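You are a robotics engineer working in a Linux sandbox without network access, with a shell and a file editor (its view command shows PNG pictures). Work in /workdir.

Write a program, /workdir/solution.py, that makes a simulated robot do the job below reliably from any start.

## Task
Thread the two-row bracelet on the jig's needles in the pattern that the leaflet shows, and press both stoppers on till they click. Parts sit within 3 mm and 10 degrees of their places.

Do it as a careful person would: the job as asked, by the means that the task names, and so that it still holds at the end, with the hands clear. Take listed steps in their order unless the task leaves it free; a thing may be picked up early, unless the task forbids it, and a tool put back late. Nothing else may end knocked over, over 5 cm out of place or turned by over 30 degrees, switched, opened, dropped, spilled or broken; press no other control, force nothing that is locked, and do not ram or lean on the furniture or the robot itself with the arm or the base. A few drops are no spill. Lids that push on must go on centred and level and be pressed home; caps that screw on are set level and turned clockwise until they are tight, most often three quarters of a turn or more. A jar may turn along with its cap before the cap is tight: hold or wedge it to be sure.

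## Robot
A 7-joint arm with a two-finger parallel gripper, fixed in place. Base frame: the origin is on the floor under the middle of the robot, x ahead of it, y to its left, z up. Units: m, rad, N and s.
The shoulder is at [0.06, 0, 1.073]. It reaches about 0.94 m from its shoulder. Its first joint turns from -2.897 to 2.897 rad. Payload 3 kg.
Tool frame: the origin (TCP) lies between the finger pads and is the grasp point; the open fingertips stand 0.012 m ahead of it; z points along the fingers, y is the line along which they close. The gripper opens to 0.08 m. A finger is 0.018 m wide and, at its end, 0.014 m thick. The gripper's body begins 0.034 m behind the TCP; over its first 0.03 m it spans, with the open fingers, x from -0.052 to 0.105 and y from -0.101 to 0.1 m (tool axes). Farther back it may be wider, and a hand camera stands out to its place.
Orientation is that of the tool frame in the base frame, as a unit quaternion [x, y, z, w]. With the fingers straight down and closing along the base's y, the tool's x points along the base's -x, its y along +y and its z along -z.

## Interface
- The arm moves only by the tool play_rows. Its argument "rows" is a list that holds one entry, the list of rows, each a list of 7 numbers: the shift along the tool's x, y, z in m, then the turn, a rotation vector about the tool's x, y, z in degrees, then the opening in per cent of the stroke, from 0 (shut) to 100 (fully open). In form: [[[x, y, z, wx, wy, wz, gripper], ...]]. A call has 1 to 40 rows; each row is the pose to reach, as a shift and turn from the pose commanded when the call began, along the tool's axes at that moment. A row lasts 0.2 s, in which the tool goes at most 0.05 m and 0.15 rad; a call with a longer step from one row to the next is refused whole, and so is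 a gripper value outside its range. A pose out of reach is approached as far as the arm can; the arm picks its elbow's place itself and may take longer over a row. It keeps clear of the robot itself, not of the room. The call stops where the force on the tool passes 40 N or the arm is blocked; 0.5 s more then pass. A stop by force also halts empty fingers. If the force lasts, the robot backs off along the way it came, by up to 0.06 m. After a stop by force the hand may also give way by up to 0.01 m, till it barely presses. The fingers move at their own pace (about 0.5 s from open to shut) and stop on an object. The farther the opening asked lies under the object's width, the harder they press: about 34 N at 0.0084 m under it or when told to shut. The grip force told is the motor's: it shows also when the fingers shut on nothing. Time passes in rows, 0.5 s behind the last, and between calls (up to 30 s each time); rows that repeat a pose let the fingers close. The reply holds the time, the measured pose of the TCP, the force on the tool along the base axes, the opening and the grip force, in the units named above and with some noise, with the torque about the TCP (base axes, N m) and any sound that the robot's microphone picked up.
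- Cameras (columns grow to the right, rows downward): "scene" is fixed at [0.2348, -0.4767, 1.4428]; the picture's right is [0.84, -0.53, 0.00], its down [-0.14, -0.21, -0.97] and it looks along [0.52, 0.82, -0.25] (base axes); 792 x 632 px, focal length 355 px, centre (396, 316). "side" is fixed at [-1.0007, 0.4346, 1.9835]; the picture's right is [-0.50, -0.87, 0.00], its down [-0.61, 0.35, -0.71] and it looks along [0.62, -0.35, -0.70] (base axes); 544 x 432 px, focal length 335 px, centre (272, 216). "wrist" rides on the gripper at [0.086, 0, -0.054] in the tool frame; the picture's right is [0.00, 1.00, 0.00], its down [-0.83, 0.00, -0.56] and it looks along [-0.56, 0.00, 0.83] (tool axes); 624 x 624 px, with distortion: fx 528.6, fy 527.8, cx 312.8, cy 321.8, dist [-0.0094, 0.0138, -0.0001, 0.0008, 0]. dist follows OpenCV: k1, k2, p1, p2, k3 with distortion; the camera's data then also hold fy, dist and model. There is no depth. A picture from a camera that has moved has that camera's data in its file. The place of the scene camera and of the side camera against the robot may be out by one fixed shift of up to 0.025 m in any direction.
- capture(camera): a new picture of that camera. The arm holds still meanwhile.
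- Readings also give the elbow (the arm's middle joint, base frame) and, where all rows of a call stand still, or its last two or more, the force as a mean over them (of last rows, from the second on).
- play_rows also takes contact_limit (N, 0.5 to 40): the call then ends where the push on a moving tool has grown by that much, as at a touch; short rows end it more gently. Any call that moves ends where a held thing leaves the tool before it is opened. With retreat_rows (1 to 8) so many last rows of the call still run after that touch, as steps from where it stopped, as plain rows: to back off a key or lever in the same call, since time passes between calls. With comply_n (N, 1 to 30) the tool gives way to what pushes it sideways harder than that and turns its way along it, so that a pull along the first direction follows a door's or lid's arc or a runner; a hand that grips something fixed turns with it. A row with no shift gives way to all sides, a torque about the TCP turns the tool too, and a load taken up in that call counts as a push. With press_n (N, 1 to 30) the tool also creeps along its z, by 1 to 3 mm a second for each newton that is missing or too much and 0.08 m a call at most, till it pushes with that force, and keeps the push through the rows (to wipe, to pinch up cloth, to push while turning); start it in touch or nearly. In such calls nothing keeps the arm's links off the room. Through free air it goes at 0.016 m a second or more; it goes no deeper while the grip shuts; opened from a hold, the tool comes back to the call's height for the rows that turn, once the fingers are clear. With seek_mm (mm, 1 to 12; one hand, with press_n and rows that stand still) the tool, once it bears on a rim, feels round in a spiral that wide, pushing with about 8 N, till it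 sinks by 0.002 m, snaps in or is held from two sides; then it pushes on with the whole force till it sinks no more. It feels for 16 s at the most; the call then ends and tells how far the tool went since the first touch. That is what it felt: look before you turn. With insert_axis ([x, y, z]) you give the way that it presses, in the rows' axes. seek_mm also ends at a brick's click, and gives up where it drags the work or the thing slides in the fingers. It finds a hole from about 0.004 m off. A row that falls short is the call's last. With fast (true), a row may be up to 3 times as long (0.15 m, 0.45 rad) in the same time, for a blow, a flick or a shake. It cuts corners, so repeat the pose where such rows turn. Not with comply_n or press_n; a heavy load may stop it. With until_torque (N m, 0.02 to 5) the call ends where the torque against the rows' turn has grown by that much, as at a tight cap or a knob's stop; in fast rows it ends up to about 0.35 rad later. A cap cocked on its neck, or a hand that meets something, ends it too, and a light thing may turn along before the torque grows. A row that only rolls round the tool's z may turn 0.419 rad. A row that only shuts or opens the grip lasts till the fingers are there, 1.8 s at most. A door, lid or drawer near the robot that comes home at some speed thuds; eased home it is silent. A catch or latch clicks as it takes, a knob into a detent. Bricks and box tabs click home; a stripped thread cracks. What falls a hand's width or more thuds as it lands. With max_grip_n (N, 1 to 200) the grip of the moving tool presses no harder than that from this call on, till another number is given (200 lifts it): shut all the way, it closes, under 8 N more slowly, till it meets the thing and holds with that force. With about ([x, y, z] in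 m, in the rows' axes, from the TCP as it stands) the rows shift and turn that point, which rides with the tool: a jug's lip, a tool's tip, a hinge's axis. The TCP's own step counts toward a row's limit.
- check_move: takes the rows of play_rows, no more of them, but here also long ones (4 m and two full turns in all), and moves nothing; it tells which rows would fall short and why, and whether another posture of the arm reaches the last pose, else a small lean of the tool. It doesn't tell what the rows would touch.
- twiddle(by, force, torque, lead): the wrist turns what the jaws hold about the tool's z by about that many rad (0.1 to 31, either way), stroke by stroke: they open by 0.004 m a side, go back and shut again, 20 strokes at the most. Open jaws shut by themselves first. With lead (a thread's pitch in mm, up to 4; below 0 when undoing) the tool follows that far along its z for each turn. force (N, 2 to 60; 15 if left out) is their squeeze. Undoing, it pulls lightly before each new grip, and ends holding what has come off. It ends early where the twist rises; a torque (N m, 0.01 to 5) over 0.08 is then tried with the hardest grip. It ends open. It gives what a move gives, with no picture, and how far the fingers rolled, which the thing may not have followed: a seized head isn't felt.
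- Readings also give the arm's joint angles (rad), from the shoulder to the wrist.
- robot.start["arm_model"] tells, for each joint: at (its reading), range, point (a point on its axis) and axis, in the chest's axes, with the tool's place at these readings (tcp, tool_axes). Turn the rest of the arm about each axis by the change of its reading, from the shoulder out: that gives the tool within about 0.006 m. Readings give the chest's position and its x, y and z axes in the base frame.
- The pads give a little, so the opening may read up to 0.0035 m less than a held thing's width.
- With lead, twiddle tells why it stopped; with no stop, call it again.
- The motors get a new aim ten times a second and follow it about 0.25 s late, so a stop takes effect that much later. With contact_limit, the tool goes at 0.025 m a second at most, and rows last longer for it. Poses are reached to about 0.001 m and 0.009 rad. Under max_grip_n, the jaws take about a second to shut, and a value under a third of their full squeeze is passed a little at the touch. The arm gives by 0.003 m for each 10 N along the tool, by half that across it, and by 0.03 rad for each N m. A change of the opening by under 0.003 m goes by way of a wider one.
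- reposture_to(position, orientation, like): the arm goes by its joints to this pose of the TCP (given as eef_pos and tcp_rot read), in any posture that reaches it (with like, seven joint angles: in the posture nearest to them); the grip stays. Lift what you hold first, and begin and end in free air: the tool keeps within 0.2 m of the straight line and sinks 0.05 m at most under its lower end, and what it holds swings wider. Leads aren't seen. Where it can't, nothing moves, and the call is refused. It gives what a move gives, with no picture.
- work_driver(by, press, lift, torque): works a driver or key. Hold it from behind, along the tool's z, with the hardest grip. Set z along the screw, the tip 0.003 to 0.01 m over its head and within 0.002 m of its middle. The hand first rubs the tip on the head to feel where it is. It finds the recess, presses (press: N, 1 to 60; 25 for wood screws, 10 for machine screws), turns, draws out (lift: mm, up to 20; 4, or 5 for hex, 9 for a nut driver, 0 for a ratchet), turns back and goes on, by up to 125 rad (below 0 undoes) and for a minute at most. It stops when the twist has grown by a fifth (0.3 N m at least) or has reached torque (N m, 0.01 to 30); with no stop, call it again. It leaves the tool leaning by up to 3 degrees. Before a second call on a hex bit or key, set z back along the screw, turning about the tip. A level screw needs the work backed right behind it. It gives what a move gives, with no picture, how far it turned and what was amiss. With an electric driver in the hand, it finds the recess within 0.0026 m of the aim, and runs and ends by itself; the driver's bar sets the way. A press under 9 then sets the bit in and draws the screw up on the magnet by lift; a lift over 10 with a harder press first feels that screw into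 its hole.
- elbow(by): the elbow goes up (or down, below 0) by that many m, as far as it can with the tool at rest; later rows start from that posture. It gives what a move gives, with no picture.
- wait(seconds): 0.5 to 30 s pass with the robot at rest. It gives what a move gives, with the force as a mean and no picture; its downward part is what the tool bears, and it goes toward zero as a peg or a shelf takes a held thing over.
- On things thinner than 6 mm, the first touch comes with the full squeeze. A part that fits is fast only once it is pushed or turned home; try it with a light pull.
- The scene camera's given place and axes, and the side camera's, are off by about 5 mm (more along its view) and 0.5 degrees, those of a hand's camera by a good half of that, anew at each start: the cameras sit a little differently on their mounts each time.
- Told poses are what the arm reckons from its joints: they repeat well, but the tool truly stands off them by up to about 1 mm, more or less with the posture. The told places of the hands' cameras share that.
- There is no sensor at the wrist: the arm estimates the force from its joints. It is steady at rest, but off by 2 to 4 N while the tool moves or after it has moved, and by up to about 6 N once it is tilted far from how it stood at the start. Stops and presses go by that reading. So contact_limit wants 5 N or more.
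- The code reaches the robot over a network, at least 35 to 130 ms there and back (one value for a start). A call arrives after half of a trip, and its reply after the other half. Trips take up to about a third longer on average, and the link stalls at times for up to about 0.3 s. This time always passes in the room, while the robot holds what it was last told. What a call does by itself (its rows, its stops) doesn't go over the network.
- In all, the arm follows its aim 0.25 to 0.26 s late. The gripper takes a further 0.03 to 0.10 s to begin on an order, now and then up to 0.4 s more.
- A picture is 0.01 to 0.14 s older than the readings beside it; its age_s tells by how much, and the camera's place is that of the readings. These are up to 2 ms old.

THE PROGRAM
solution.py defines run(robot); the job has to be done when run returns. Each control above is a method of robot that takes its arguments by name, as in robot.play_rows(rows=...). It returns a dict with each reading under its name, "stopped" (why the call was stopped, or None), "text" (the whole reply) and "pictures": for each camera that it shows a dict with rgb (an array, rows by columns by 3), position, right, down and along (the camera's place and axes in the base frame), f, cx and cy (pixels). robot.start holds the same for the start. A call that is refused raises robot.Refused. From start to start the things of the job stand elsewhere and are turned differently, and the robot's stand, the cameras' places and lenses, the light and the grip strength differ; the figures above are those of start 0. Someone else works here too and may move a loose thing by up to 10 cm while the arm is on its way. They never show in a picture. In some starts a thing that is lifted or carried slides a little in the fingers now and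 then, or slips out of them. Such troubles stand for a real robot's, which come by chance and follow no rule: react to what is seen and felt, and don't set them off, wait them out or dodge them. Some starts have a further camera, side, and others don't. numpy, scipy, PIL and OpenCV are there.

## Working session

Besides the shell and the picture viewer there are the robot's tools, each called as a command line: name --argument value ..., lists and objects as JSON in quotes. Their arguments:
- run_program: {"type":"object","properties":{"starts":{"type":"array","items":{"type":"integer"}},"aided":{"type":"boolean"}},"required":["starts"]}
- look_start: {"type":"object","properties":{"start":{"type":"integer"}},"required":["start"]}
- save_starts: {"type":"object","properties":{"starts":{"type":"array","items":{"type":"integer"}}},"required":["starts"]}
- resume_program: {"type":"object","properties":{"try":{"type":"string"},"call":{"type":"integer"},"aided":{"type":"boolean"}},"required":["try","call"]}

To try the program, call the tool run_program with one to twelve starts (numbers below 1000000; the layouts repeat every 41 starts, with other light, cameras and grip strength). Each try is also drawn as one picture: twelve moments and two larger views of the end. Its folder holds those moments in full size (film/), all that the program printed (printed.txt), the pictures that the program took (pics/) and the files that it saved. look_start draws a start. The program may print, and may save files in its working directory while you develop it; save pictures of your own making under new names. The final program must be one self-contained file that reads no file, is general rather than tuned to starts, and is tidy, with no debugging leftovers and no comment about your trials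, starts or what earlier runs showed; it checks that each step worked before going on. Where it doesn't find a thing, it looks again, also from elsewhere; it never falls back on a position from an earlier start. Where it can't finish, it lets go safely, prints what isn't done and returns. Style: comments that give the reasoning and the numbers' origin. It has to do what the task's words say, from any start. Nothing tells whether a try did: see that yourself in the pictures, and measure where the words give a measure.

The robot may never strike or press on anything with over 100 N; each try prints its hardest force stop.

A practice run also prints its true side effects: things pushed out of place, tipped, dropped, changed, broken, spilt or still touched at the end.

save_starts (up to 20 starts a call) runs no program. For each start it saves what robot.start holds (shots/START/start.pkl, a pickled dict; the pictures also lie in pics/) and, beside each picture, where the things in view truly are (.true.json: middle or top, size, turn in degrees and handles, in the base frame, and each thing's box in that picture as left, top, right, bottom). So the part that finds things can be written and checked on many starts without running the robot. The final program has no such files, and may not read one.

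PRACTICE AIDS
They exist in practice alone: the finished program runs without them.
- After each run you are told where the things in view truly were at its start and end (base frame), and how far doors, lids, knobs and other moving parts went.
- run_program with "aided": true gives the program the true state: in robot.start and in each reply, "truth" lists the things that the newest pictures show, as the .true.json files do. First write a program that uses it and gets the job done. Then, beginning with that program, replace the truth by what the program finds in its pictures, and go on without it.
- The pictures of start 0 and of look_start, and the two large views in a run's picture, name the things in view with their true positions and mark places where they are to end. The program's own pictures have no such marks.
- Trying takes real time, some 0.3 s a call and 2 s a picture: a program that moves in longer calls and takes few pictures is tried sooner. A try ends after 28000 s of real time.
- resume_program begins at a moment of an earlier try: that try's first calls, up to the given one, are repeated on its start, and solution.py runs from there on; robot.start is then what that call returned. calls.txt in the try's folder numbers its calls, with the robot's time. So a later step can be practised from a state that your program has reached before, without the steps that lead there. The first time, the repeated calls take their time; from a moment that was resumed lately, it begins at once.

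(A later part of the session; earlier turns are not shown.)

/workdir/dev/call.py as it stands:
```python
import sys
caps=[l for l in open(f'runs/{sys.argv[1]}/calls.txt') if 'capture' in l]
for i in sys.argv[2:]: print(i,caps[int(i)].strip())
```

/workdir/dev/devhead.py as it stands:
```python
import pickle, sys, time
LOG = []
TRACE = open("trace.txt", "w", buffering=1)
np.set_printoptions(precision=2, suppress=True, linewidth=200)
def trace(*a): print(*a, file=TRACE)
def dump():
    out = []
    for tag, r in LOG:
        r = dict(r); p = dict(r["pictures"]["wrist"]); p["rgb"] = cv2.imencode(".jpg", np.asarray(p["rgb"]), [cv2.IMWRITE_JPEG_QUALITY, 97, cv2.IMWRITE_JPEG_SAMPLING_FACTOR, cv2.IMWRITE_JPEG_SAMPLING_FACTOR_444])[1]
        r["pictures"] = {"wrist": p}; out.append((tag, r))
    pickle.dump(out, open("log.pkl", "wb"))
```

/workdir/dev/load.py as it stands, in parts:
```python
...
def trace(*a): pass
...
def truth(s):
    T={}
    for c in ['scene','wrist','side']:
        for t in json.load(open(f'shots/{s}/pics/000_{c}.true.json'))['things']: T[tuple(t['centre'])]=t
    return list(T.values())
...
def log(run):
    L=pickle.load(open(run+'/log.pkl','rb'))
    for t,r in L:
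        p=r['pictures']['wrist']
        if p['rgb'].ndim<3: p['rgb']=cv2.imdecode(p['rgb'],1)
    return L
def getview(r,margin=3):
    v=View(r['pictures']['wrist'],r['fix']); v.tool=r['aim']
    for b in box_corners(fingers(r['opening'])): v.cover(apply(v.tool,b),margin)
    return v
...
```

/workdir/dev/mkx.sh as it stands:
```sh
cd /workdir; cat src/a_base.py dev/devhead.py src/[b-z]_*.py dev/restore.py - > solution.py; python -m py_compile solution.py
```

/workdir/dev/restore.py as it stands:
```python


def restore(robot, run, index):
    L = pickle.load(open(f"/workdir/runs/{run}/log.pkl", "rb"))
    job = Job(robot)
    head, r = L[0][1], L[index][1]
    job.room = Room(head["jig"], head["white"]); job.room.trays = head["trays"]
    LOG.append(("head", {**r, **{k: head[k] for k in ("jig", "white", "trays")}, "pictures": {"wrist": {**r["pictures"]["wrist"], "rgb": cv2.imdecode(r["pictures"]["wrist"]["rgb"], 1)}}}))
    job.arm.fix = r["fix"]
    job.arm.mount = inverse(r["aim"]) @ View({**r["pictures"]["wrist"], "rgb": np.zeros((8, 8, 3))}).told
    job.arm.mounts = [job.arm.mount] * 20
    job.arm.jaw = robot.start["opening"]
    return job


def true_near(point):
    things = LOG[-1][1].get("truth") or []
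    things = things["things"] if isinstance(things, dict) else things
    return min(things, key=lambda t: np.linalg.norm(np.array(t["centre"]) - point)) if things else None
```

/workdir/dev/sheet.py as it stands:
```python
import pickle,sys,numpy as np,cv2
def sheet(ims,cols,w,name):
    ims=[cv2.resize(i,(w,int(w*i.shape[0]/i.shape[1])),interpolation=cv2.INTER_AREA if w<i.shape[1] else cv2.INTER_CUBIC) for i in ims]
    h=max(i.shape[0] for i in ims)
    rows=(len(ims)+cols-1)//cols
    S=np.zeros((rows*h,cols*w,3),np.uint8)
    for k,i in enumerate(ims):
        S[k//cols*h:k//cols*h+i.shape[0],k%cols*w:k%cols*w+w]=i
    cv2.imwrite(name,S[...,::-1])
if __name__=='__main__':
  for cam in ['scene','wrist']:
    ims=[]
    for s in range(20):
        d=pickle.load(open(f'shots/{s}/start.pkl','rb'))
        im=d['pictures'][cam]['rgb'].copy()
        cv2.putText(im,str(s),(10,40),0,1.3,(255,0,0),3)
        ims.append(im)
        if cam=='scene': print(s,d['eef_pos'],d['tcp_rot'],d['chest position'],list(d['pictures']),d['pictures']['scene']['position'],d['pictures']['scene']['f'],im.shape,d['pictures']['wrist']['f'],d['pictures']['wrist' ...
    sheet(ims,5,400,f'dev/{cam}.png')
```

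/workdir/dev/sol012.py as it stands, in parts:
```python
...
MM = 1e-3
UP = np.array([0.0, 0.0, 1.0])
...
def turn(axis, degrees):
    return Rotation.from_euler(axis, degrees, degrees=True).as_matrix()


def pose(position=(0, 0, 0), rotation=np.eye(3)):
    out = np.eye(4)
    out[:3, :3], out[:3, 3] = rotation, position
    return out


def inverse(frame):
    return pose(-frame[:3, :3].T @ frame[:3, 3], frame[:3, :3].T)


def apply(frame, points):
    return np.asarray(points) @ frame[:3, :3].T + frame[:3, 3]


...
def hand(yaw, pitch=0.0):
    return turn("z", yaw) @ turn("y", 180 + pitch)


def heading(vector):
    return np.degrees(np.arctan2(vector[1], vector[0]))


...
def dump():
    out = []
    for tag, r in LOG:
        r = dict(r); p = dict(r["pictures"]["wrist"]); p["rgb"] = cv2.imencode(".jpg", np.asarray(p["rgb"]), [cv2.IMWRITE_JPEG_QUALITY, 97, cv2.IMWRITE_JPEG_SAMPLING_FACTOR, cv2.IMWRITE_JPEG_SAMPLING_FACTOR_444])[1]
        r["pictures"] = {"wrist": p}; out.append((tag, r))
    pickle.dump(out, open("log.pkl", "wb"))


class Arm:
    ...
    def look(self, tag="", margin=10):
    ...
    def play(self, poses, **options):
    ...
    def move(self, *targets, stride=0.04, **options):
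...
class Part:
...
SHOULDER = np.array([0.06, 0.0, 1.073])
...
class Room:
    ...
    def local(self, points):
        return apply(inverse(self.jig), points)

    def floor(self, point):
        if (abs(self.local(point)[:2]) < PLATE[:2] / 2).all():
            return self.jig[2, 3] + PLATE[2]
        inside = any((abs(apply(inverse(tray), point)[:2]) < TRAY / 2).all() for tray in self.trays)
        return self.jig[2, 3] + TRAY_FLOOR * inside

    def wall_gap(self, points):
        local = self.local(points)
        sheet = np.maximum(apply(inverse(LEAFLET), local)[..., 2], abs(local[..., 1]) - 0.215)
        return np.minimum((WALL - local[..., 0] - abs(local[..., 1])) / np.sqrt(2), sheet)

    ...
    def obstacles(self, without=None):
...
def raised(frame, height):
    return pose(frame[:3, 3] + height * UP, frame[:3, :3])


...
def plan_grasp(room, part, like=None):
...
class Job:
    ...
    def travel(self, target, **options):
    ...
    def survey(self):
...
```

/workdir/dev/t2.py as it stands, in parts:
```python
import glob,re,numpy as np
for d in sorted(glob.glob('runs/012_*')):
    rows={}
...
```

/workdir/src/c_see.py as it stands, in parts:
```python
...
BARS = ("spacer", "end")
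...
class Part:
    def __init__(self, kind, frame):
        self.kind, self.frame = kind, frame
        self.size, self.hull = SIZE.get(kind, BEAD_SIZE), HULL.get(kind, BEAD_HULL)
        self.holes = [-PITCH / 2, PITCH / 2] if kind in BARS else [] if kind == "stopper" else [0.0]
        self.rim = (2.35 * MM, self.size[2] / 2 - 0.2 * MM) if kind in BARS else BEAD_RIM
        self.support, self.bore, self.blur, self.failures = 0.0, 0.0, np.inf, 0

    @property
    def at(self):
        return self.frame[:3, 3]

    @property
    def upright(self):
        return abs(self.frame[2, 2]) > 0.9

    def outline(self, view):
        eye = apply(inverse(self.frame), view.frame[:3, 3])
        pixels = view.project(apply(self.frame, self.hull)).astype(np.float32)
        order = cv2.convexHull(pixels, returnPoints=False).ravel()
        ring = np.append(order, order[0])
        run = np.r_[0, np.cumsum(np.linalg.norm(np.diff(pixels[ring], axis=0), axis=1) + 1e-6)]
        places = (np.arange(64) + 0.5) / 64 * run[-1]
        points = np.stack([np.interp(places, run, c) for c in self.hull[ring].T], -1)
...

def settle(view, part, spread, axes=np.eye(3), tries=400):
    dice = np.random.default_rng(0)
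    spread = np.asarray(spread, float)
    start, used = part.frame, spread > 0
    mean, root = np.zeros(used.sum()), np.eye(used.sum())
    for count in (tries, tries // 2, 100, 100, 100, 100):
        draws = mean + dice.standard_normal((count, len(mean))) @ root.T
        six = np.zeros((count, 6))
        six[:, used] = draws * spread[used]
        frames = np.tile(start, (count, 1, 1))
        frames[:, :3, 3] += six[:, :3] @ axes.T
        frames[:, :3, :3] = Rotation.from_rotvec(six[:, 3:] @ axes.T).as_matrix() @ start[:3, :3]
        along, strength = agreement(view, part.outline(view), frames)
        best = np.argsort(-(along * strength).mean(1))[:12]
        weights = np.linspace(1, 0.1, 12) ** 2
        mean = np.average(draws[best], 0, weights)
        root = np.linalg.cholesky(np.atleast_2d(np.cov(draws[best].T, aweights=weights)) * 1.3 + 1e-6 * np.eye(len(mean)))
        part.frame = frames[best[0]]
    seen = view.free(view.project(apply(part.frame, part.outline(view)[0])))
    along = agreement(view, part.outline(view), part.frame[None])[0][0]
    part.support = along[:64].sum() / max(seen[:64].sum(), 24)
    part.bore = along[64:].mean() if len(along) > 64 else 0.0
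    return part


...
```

View /workdir/dev/a.png

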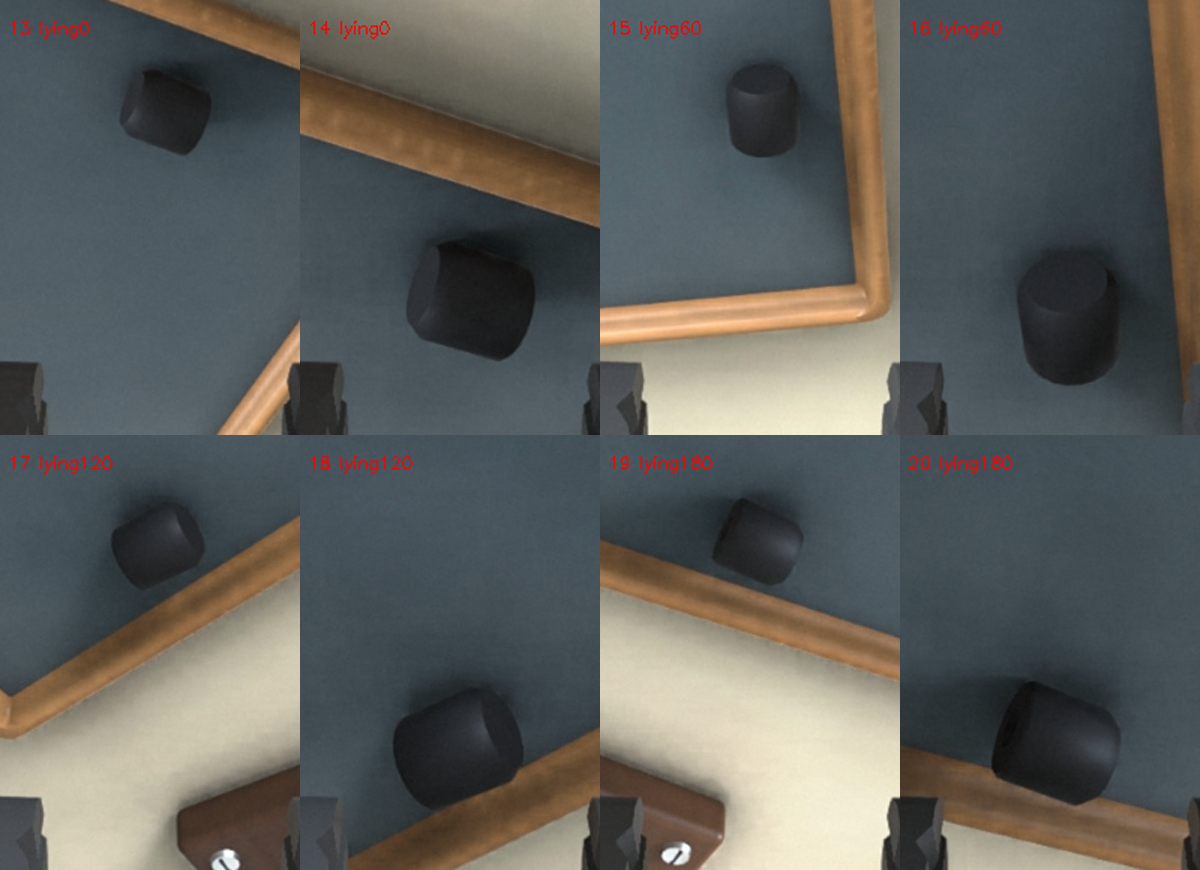

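```bash
cd /workdir && cat dev/plans.py; cat > dev/t.py <<'E'
exec(open('dev/load.py').read())
pts=[]
for s in range(28):
    T=truth(s); j=[t for t in T if 'jig' in t['name']]
    print(s,[(t['centre'],t['yaw']) for t in j][:1],len(T), end=' | ' if s%2==0 else '\n')
E
python dev/t.py
```

```text
exec(open('dev/load.py').read())
rooms=pickle.load(open('dev/rooms.pkl','rb')); ims=[]
thr=float(sys.argv[1])
for s,(jig,white,trays,parts) in rooms.items():
    room=Room(jig,white); room.trays=trays; room.parts=[Part(k,f) for k,f in parts]; room.stack=0.1
    for p in room.parts:
        if p.kind in('blue','pink'): continue
        g=plan_grasp(room,p)
        if g is None or g.cost>thr:
            print(s,p.kind,room.local(p.at)*1e3,g and g.info)
            L=pickle.load(open(glob.glob(f'runs/00[79]_start{s}')[0]+'/log.pkl','rb'))
            V=[View(r['pictures']['wrist'],L[-1][1]['fix']) for t,r in L if t.startswith('sur')]
            v=min(V,key=lambda v:np.linalg.norm(v.project(p.at)-[312,260]))
            t=np.arange(0.075,-0.075,-0.0005); F=pose(p.at,jig[:3,:3])
            im=np.clip(v.flatten(F,t,t)[0],0,255).astype(np.uint8)
            def px(q): return ((0.075-apply(inverse(F),q)[...,1::-1])/0.0005).astype(np.int32)
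            for q in px(room.obstacles(p)[0]): cv2.circle(im,q,1,(0,255,0),-1)
            if g:
                for b in box_corners(fingers(g.jaw))[[0,2]]: cv2.polylines(im,[cv2.convexHull(px(apply(g.frame,b[1::2])))],True,(255,0,255))
            cv2.putText(im,f'{s} {p.kind} {g and round(g.cost,1)}',(3,15),0,0.5,(255,0,0),1); ims.append(im)
sheet(ims,6,300,'dev/a.png')
0 [] 16 | 1 [] 16
2 [] 16 | 3 [] 16
4 [] 16 | 5 [] 16
6 [] 16 | 7 [] 16
8 [] 16 | 9 [] 16
10 [] 16 | 11 [] 16
12 [] 16 | 13 [] 16
14 [] 16 | 15 [] 16
16 [] 16 | 17 [] 16
18 [] 16 | 19 [] 16
20 [] 16 | 21 [] 16
22 [] 16 | 23 [] 16
24 [] 16 | 25 [] 16
26 [] 16 | 27 [] 16
```

```bash
cd /workdir && cat > dev/t.py <<'E'
exec(open('dev/load.py').read())
rooms=pickle.load(open('dev/rooms.pkl','rb'))
for s,(jig,white,trays,parts) in rooms.items(): print(s,jig[:3,3],round(heading(jig[:3,0])),np.linalg.norm(jig[:2,3]-SHOULDER[:2]).round(3),[ (apply(inverse(jig),t[:3,3])[:2]*1e3).round() for t in trays])
s=7; jig,white,trays,parts=rooms[s]
room=Room(jig,white); room.trays=trays; room.stack=0.1
t0=time.time()
for x in np.arange(0.26,0.09,-0.02):
    row=''
    for y in np.arange(0.52,-0.53,-0.02):
        at=apply(jig,[x,y,0.0074])
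        if room.wall_gap(at)<0.01: row+=' '; continue
        p=Part('teal',pose(at)); p.at[2]=room.floor(at)+0.0074; room.parts=[p]
        g=plan_grasp(room,p); row+='#' if g is None else str(min(9,int(g.cost)))
    print(f'{x:.2f}',row)
print(time.time()-t0)
import matplotlib
E
python dev/t.py; python - <<'E'
import pickle,numpy as np,cv2
rooms=pickle.load(open('/workdir/dev/rooms.pkl','rb'))
im=np.full((560,1200,3),255,np.uint8)
for s,(jig,white,trays,parts) in rooms.items():
    for k,f in parts:
        p=np.linalg.inv(jig)@f[:,3]; cv2.circle(im,(int(600-p[1]*1e3),int(320-p[0]*1e3)),4,(0,0,255) if k in('end','spacer') else (0,0,0) if k=='stopper' else (0,150,0),-1)
cv2.polylines(im,[np.array([[600-815,520],[600,320-615],[600+815,520]])],False,(0,0,0)); cv2.line(im,(385,137),(815,137),(255,0,0),2); cv2.line(im,(0,518),(1200,518),(0,0,0))
cv2.imwrite('/workdir/dev/a.png',im)
E
```

```text
0 [0.41 0.51 0.74] 45 0.612 [array([   2., -290.]), array([ 11., 284.])]
2 [0.35 0.46 0.74] 44 0.542 [array([-23., 261.]), array([ -17., -264.])]
5 [0.5  0.28 0.74] 1 0.527 [array([ -25., -260.]), array([-15., 262.])]
9 [ 0.51 -0.21  0.74] -45 0.491 [array([-23., 260.]), array([  -2., -272.])]
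11 [0.57 0.14 0.74] 0 0.534 [array([ -18., -276.]), array([-19., 262.])]
13 [0.36 0.46 0.74] 45 0.544 [array([ -17., -257.]), array([-22., 261.])]
15 [ 0.5  -0.07  0.74] -1 0.449 [array([-24., 259.]), array([ -19., -277.])]
16 [0.61 0.11 0.74] 0 0.559 [array([-19., 308.]), array([   1., -277.])]
19 [ 0.45 -0.41  0.74] -45 0.566 [array([-21., 259.]), array([ -17., -260.])]
23 [0.5  0.14 0.74] 0 0.464 [array([ -18., -260.]), array([-22., 260.])]
3 [0.61 0.04 0.74] 0 0.55 [array([ -22., -260.]), array([-19., 261.])]
4 [0.41 0.41 0.74] 45 0.533 [array([ -21., -282.]), array([-18., 260.])]
7 [ 0.41 -0.41  0.74] -46 0.534 [array([-25., 260.]), array([ -17., -262.])]
0.26          ######                       ######         
0.24         #######                       #######        
0.22        ##6##86#                       #####6##       
0.20       ##4356433                       245##45##      
0.18      ##42112211                       10243235##     
0.16     ##52100000012222345######542222111000111137##    
0.14    ###210000000000000011122111000000000000001137##   
0.12   ##621000000000000111111121111110000000000000135##  
0.10  ##62100000000000000001112211111111000000000000137## 
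42.717904806137085Traceback (most recent call last):
  File "/workdir/dev/t.py", line 16, in <module>
    import matplotlib
ModuleNotFoundError: No module named 'matplotlib'
```

View /workdir/dev/a.png

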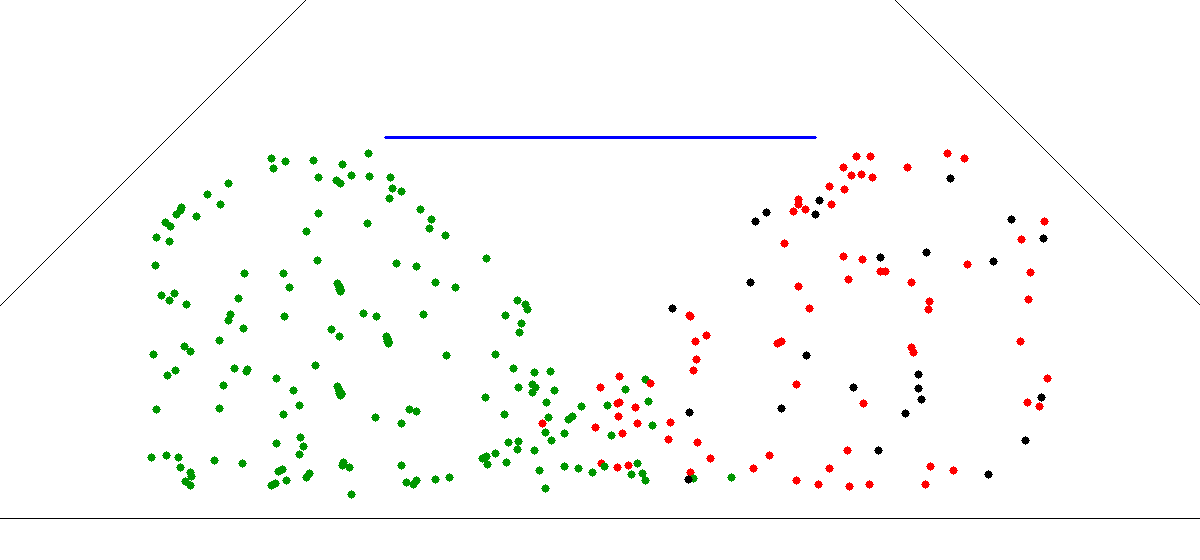

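```bash
cd /workdir && python dev/call.py 012_start7 16; grep "^new" runs/012_start7/trace.txt | head -23 | awk '{print $2,$3,$4,$5,$6,$7}' | tr '\n' ';'
sh dev/mkx.sh <<'E'

def run(robot):
    job = restore(robot, "012_start7", 16); arm, room = job.arm, job.room
    job.survey()
    def drag(part, pitch, roll, press, goal):
        rot = hand(job.yaw + 90, pitch) @ turn("x", roll)
        low = np.array([9 * MM * np.sign(-rot[2, 0]) * (pitch != 0), 10 * MM * np.sign(-rot[2, 1]) * (roll != 0), 12 * MM])
        arm.jaw = 0
        g = pose(part.at + UP * part.size[2] / 2 - rot @ low, rot)
        job.travel(raised(g, 0.04)); arm.look("pre"); t0 = true_near(part.at)
        arm.move(raised(g, 4 * MM))
        ok = arm.move(raised(g, -5 * MM), stride=2 * MM, contact_limit=5); d = arm.aim[2, 3] - g[2, 3]
        arm.play([raised(arm.aim, -press * MM)] * 2); f = arm.reply["ft_force"]
        arm.move(pose(arm.aim[:3, 3] + room.jig[:3, :3] @ goal * MM, rot), stride=6 * MM); f2 = arm.reply["ft_force"]
        arm.move(raised(arm.aim, 0.04)); arm.look("post"); t1 = true_near(part.at + room.jig[:3, :3] @ goal * MM)
        print(part.kind, (room.local(part.at) * 1e3).round(), "pitch", pitch, "roll", roll, "touch", ok, round(d * 1e3, 1), f, f2, t0["name"], t1["name"], "moved", ((np.array(t1["centre"]) - t0["centre"]) @ room.jig[:3, :3] * 1e3).round(), "of", goal, "tilt", t1["tilt"], "turn", t1["yaw"] - t0["yaw"])
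    try:
        n = 0
        for kind in ("spacer", "end", "stopper", "teal", "cream", "orange"):
            for part in [p for p in room.parts if p.kind == kind]:
                points, radii = room.obstacles(part)
                if abs(room.local(part.at)[1]) < 0.17 or room.wall_gap(part.at) < 0.1 and abs(room.local(part.at)[1]) > 0.3: continue
                goals = [turn("z", a) @ [35, 0, 0] for a in range(0, 360, 30)]
                gaps = [min((np.linalg.norm(points - (part.at + room.jig[:3, :3] @ g * MM * k), axis=1) - radii).min() for k in (0.3, 0.6, 1)) for g in goals]
                if max(gaps) < 0.022: continue
                pitch, roll = ((0, 0), (24, 0), (0, 15), (-16, 0))[n % 4]; n += 1
                drag(part, pitch, roll, 1.5, goals[int(np.argmax(gaps))].round())
    finally:
        dump()
E
```

```text
16 34 48.1 s capture
end [ 8.97 -327.3 9. ];end [ 163.26 -255.75 5. ];spacer [ 165.39 -345.97 4. ];spacer [ 4.14 -91.21 4. ];spacer [-161.65 -195.43 4. ] 0.83;spacer [-118.09 -68.67 4. ] 0.85;stopper [-158.15 -88.75 7. ] 0.97;teal [-68.5 -25.7 7.43] 0.89 0.89;stopper [ -86.32 -180.24 11. ];cream [-145.41 -4.83 7.43] 0.67 0.92;teal [-96.59 28.42 7.42] 0.89 0.84;cream [-51.47 49.86 7.43] 0.94 0.95;orange [-74.44 113.94 7.43] 0.89 0.88;pink [-21.12 211.94 11.43] 0.98 0.95;cream [-47.45 353.6 11.43] 0.96 0.95;blue [ 30.9 259.92 11.43] 0.94;blue [-73.09 259.75 11.43] 0.93 0.88;orange [139.59 259.67 7.43] 0.94 0.93;teal [-152.58 293.07 7.43] 0.84 0.94;cream [-169.94 248.62 7.43] 0.79 0.97;teal [-51.7 433.56 7.43] 0.9 0.88;orange [-157.57 414.85 7.43] 0.91 0.92;orange [102.39 435.08 7.43] 0.92 0.9;
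```

resume_program --try "012_start7" --call 34 --aided true

```text
start 7: the program ran to its end; ended at 162 s after 92 calls; force stops 0; side effects: none; picture: runs/017_start7/film.png
truly, at the start (base frame, m): end bar middle [0.18, -0.642, 0.749], turned 140.0 degrees; teal barrel bead middle [0.677, -0.064, 0.747], turned 149.0 degrees; cream barrel bead middle [0.462, -0.11, 0.747], turned 95.0 degrees; spacer bar middle [0.344, -0.473, 0.744], turned 146.0 degrees; cream barrel bead middle [0.623, -0.123, 0.751], turned 17.0 degrees; orange barrel bead middle [0.786, -0.172, 0.747], turned 67.0 degrees; orange barrel bead middle [0.434, -0.273, 0.747], turned 86.0 degrees; teal barrel bead middle [0.358, -0.318, 0.747], turned -26.0 degrees; orange barrel bead middle [0.589, -0.002, 0.747], turned 0.0 degrees; spacer bar middle [0.274, -0.37, 0.744], turned 171.0 degrees; orange barrel bead middle [0.688, -0.322, 0.747], turned 16.0 degrees; cream barrel bead middle [0.3, -0.305, 0.747], turned 22.0 degrees; spacer bar middle [0.153, -0.429, 0.744], turned 70.0 degrees; cream barrel bead middle [0.405, -0.334, 0.747], turned 134.0 degrees; teal barrel bead middle [0.506, -0.091, 0.747], turned 144.0 degrees; end bar middle [0.339, -0.7, 0.745], turned -2.0 degrees
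truly, at the end (base frame, m): end bar middle [0.179, -0.627, 0.749], turned 138.0 degrees; cream barrel bead middle [0.432, -0.118, 0.747], turned 95.0 degrees; spacer bar middle [0.344, -0.473, 0.744], turned 146.0 degrees; cream barrel bead middle [0.605, -0.142, 0.751], turned 17.0 degrees; orange barrel bead middle [0.434, -0.273, 0.747], turned 86.0 degrees; teal barrel bead middle [0.358, -0.318, 0.747], turned -26.0 degrees; orange barrel bead middle [0.58, 0.029, 0.747], turned 0.0 degrees; spacer bar middle [0.274, -0.37, 0.744], turned 171.0 degrees; cream barrel bead middle [0.3, -0.305, 0.747], turned 22.0 degrees; spacer bar middle [0.202, -0.397, 0.744], turned 72.0 degrees; teal barrel bead middle [0.517, -0.063, 0.747], turned 144.0 degrees; end bar middle [0.361, -0.698, 0.745], turned -2.0 degrees; blue barrel bead middle [0.539, -0.171, 0.751], turned -135.0 degrees; barrel bead tray middle [0.575, -0.208, 0.745], turned -135.0 degrees; pink barrel bead middle [0.541, -0.242, 0.751], turned -135.0 degrees; blue barrel bead middle [0.612, -0.245, 0.751], turned -135.0 degrees
spacer [-162. -195.    4.] pitch 0 roll 0 touch True -5.0 [1.4, -1.4, 0.2] [1.7, -1.5, 1.2] spacer bar spacer bar moved [ 6. 25.  0.] of [-35.   0.   0.] tilt 0 turn 0.0
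end [   9. -327.    9.] pitch 24 roll 0 touch False 0.8 [0.4, -0.3, 5.3] [1.8, -4.7, 6.8] end bar end bar moved [-23.  13.   0.] of [-30.  17.   0.] tilt 0 turn 1.0
end [ 162. -256.    5.] pitch 0 roll 15 touch False 2.2 [1.1, -0.3, 3.8] [-0.2, -3.3, 6.8] end bar end bar moved [14. 17.  0.] of [18. 30.  0.] tilt 0 turn 0.0
stopper [ -87. -180.   11.] pitch -16 roll 0 touch False 0.9 [2.1, -2.6, 1.8] [0.5, 1.4, 4.5] bead stopper bead stopper moved [30. -1.  0.] of [35.  0.  0.] tilt 0 turn 0.0
teal [-153.  294.    7.] pitch 0 roll 0 touch False 1.2 [-0.7, -0.1, 6.2] [0.8, -4.2, 6.3] teal barrel bead teal barrel bead moved [-12.  28.   0.] of [-17.  30.   0.] tilt 0 turn 0.0
teal [-52. 434.   7.] pitch 24 roll 0 touch False 1.3 [-1.8, -2.9, 5.4] [-1.2, -4.5, 6.5] teal barrel bead teal barrel bead moved [-1. 35.  0.] of [ 0. 35.  0.] tilt 0 turn 0.0
cream [-48. 354.  11.] pitch 0 roll 15 touch False 2.2 [0.0, 0.0, 4.3] [1.5, 1.1, 8.2] cream barrel bead cream barrel bead moved [  1. -26.   0.] of [ -0. -35.   0.] tilt 0 turn 0.0
cream [-171.  250.    7.] pitch -16 roll 0 touch False 1.2 [0.9, -1.6, 5.5] [2.1, -1.2, 6.7] cream barrel bead cream barrel bead moved [-15. -27.   0.] of [-18. -30.   0.] tilt 0 turn 0.0
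orange [140. 260.   7.] pitch 0 roll 0 touch False 1.5 [0.4, -1.4, 5.6] [0.7, 0.5, 7.2] orange barrel bead orange barrel bead moved [33.  1.  0.] of [35.  0.  0.] tilt 0 turn 1.0
orange [-157.  415.    7.] pitch 24 roll 0 touch False 1.1 [2.4, -1.9, 4.9] [1.6, -4.0, 4.8] orange barrel bead orange barrel bead moved [-28.  15.   0.] of [-30.  17.   0.] tilt 0 turn 0.0
```

```bash
cd /workdir && cp -r src dev/src012 && python - <<'E'
import re
def sub(f,a,b,n=1):
    s=open(f).read(); assert s.count(a)>=1,(f,a); open(f,'w').write(s.replace(a,b) if n==0 else s.replace(a,b,n))
f='src/c_see.py'
sub(f,'''    @property
    def upright(self):
        return abs(self.frame[2, 2]) > 0.9
''','''    @property
    def upright(self):
        return (self.frame[2, 2] if self.kind == "stopper" else abs(self.frame[2, 2])) > 0.9

    @property
    def height(self):
        return self.size[abs(self.frame[2, :3]).argmax()]
''')
sub(f,'''        best = np.argsort(-(along * strength).mean(1))[:12]''','''        best = np.argsort(doubt * (draws ** 2).sum(1) - (along * strength).mean(1))[:12]''')
sub(f,'axes=np.eye(3), tries=400):','axes=np.eye(3), tries=400, doubt=0.0):')
E
cat > dev/t.py <<'E'
exec(open('dev/load.py').read())
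doubt=float(sys.argv[1])
for run in sorted(glob.glob('runs/012_*')):
    L=log(run); ys=[]; out=[]
    for i,(tag,r) in enumerate(L):
        if not tag.endswith('_shut') or not L[i+1][0].endswith('above'): continue
        kind=tag.split('_')[0]; held=r['held'].copy()
        if kind=='stopper':
            v=getview(r,0); held[1,3]=np.median(ys)
            lines=open(run+'/trace.txt').read().split('\n'); k=lines.index(f'  look {i} {tag}'); mv=float(lines[k+1].split('moved [')[1].split()[0])*MM
            level=np.c_[np.cross(v.tool[:3,1],UP),v.tool[:3,1],UP]
            p=Part(kind,v.tool@held); p.at[:]-=mv*level[:,0]; b=p.at.copy()
            settle(v,p,[0.5*MM,0,2*MM,0,0,0],level,doubt=doubt); out.append(f'\n   [stopper shut {(p.at-b)@level*1e3} {p.support:.2f}]'); held=inverse(v.tool)@p.frame
        else: ys.append(held[1,3])
        v=getview(L[i+1][1],0); level=np.c_[np.cross(v.tool[:3,1],UP),v.tool[:3,1],UP]
        p=Part(kind,v.tool@held); b=p.frame.copy()
        settle(v,p,[0.5*MM,0,2.5*MM,0,0.04*(kind in BARS),0],level,doubt=doubt)
        d=(p.at-b[:3,3])@level*1e3; a=Rotation.from_matrix(p.frame[:3,:3]@b[:3,:3].T).as_rotvec(degrees=True)@level[:,1]
        out.append(f'{kind[:2]}{i+1}:{d[0]:.1f},{d[2]:.1f}'+(f',{a:.0f}°' if kind in BARS else '')+(f'({p.support:.2f})' if p.support<0.7 else ''))
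    print(run,' '.join(out))
E
python dev/t.py 0.015
```

```text
runs/012_start11 en20:-0.2,0.2,-1° te26:0.4,-0.4(0.68) cr32:-0.7,0.8(0.69) sp38:0.1,-0.0,-0° cr44:-0.9,0.9 or50:0.1,-0.2 sp56:0.3,-0.3,0° or62:0.0,-0.3 te68:0.4,-0.0 te74:-0.4,-0.1 or80:0.8,-0.4 sp86:0.0,-0.1,-0° or92:0.3,-0.9 cr98:-1.0,0.6(0.62) sp104:-0.2,0.1,1° cr110:-0.9,0.8 te116:0.4,-0.4 en122:-0.2,0.3,-0° 
   [stopper shut [ 0.39 -0.02  2.04] 0.92] st128:0.5,-0.3 
   [stopper shut [-0.22 -0.01  1.93] 0.92] st138:0.1,-0.0(0.66)
runs/012_start13 en21:0.0,0.0,-1° te27:-0.2,-0.2 cr33:-0.4,0.5 sp39:0.3,-0.1,0° cr45:-0.7,0.7 or51:0.1,-0.2 sp57:0.2,0.3,-1° or63:0.0,0.0 te69:0.8,-0.2 te75:0.6,-0.2 or81:-0.1,-0.1 sp87:0.2,0.1,-0° or93:0.1,0.1 cr99:0.1,0.6(0.69) sp107:0.4,-0.1,1° cr113:-0.2,0.4 te119:0.2,-1.0 en125:-0.0,0.1,-1° 
   [stopper shut [0.42 0.01 2.33] 0.74] st131:0.7,-0.2
runs/012_start15 en20:0.4,-2.6,3° te26:-0.1,-0.1 cr32:-1.1,0.7 sp38:0.4,-0.0,-1° cr46:-0.9,0.3 or52:-0.3,0.1 sp58:-0.1,-0.0,-1° or64:-0.0,-0.1 te72:0.2,-0.3 te78:0.0,-0.1 or84:0.6,-0.2 or97:0.2,-0.1 sp103:0.0,0.2,-1° or109:0.2,-0.5 cr115:-0.9,0.9 sp121:-0.2,0.1,-1° cr127:-0.4,0.4
runs/012_start2 en21:0.5,-2.5,-0° te28:0.0,-0.0 cr34:-0.6,0.6 sp40:0.3,-0.1,-1° cr46:-0.4,0.5 or52:-0.3,0.2 sp58:0.4,-0.1,-0° or64:-0.3,0.2 te70:-0.0,-0.2 te76:-0.1,-0.0 or82:-0.3,0.2 sp88:0.0,0.1,-1° or94:-0.4,-0.2 cr100:-0.7,0.9 sp106:0.1,-0.1,-3° cr112:-0.0,0.1 te118:0.5,-1.0 en124:-0.2,0.3,-0° 
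   [stopper shut [-0.01  0.    1.34] 0.82] st130:0.1,-0.1 
   [stopper shut [-0.14 -0.    1.02] 0.95] st138:0.0,0.0
runs/012_start7 en24:-0.1,0.2,-1° te30:-0.3,0.1 cr36:-0.8,0.5(0.69) sp42:0.2,-0.1,-0° cr48:-0.3,0.5 or54:-0.0,0.1 sp60:0.4,-0.2,-0° or66:-0.2,0.0 te72:0.2,-0.3 te78:0.3,-0.4 or84:-0.1,-0.1 sp90:0.0,-0.0,0° or96:0.4,-2.0 cr102:-0.4,0.4 sp108:-0.1,0.1,0° cr114:0.6,-0.5 te120:0.4,-0.4
runs/012_start9 en22:0.1,0.0,-0° te28:0.6,-0.2 cr34:-1.1,0.7 sp40:0.1,-0.1,-0° cr46:-1.0,0.8 or52:-0.3,0.1 sp58:0.4,-0.3,-0° or64:-0.5,0.2 te70:0.1,-0.0 te76:0.7,-0.5 or82:-0.2,-0.0 sp88:0.7,-0.3,-0° or94:-0.2,0.8 cr100:-0.5,0.4 sp106:0.3,-0.1,-0° cr112:-0.7,0.7 te118:0.4,-0.3 en124:0.3,-0.1,-0° 
   [stopper shut [ 0.02 -0.    0.82] 0.92] st131:0.3,-0.1
```

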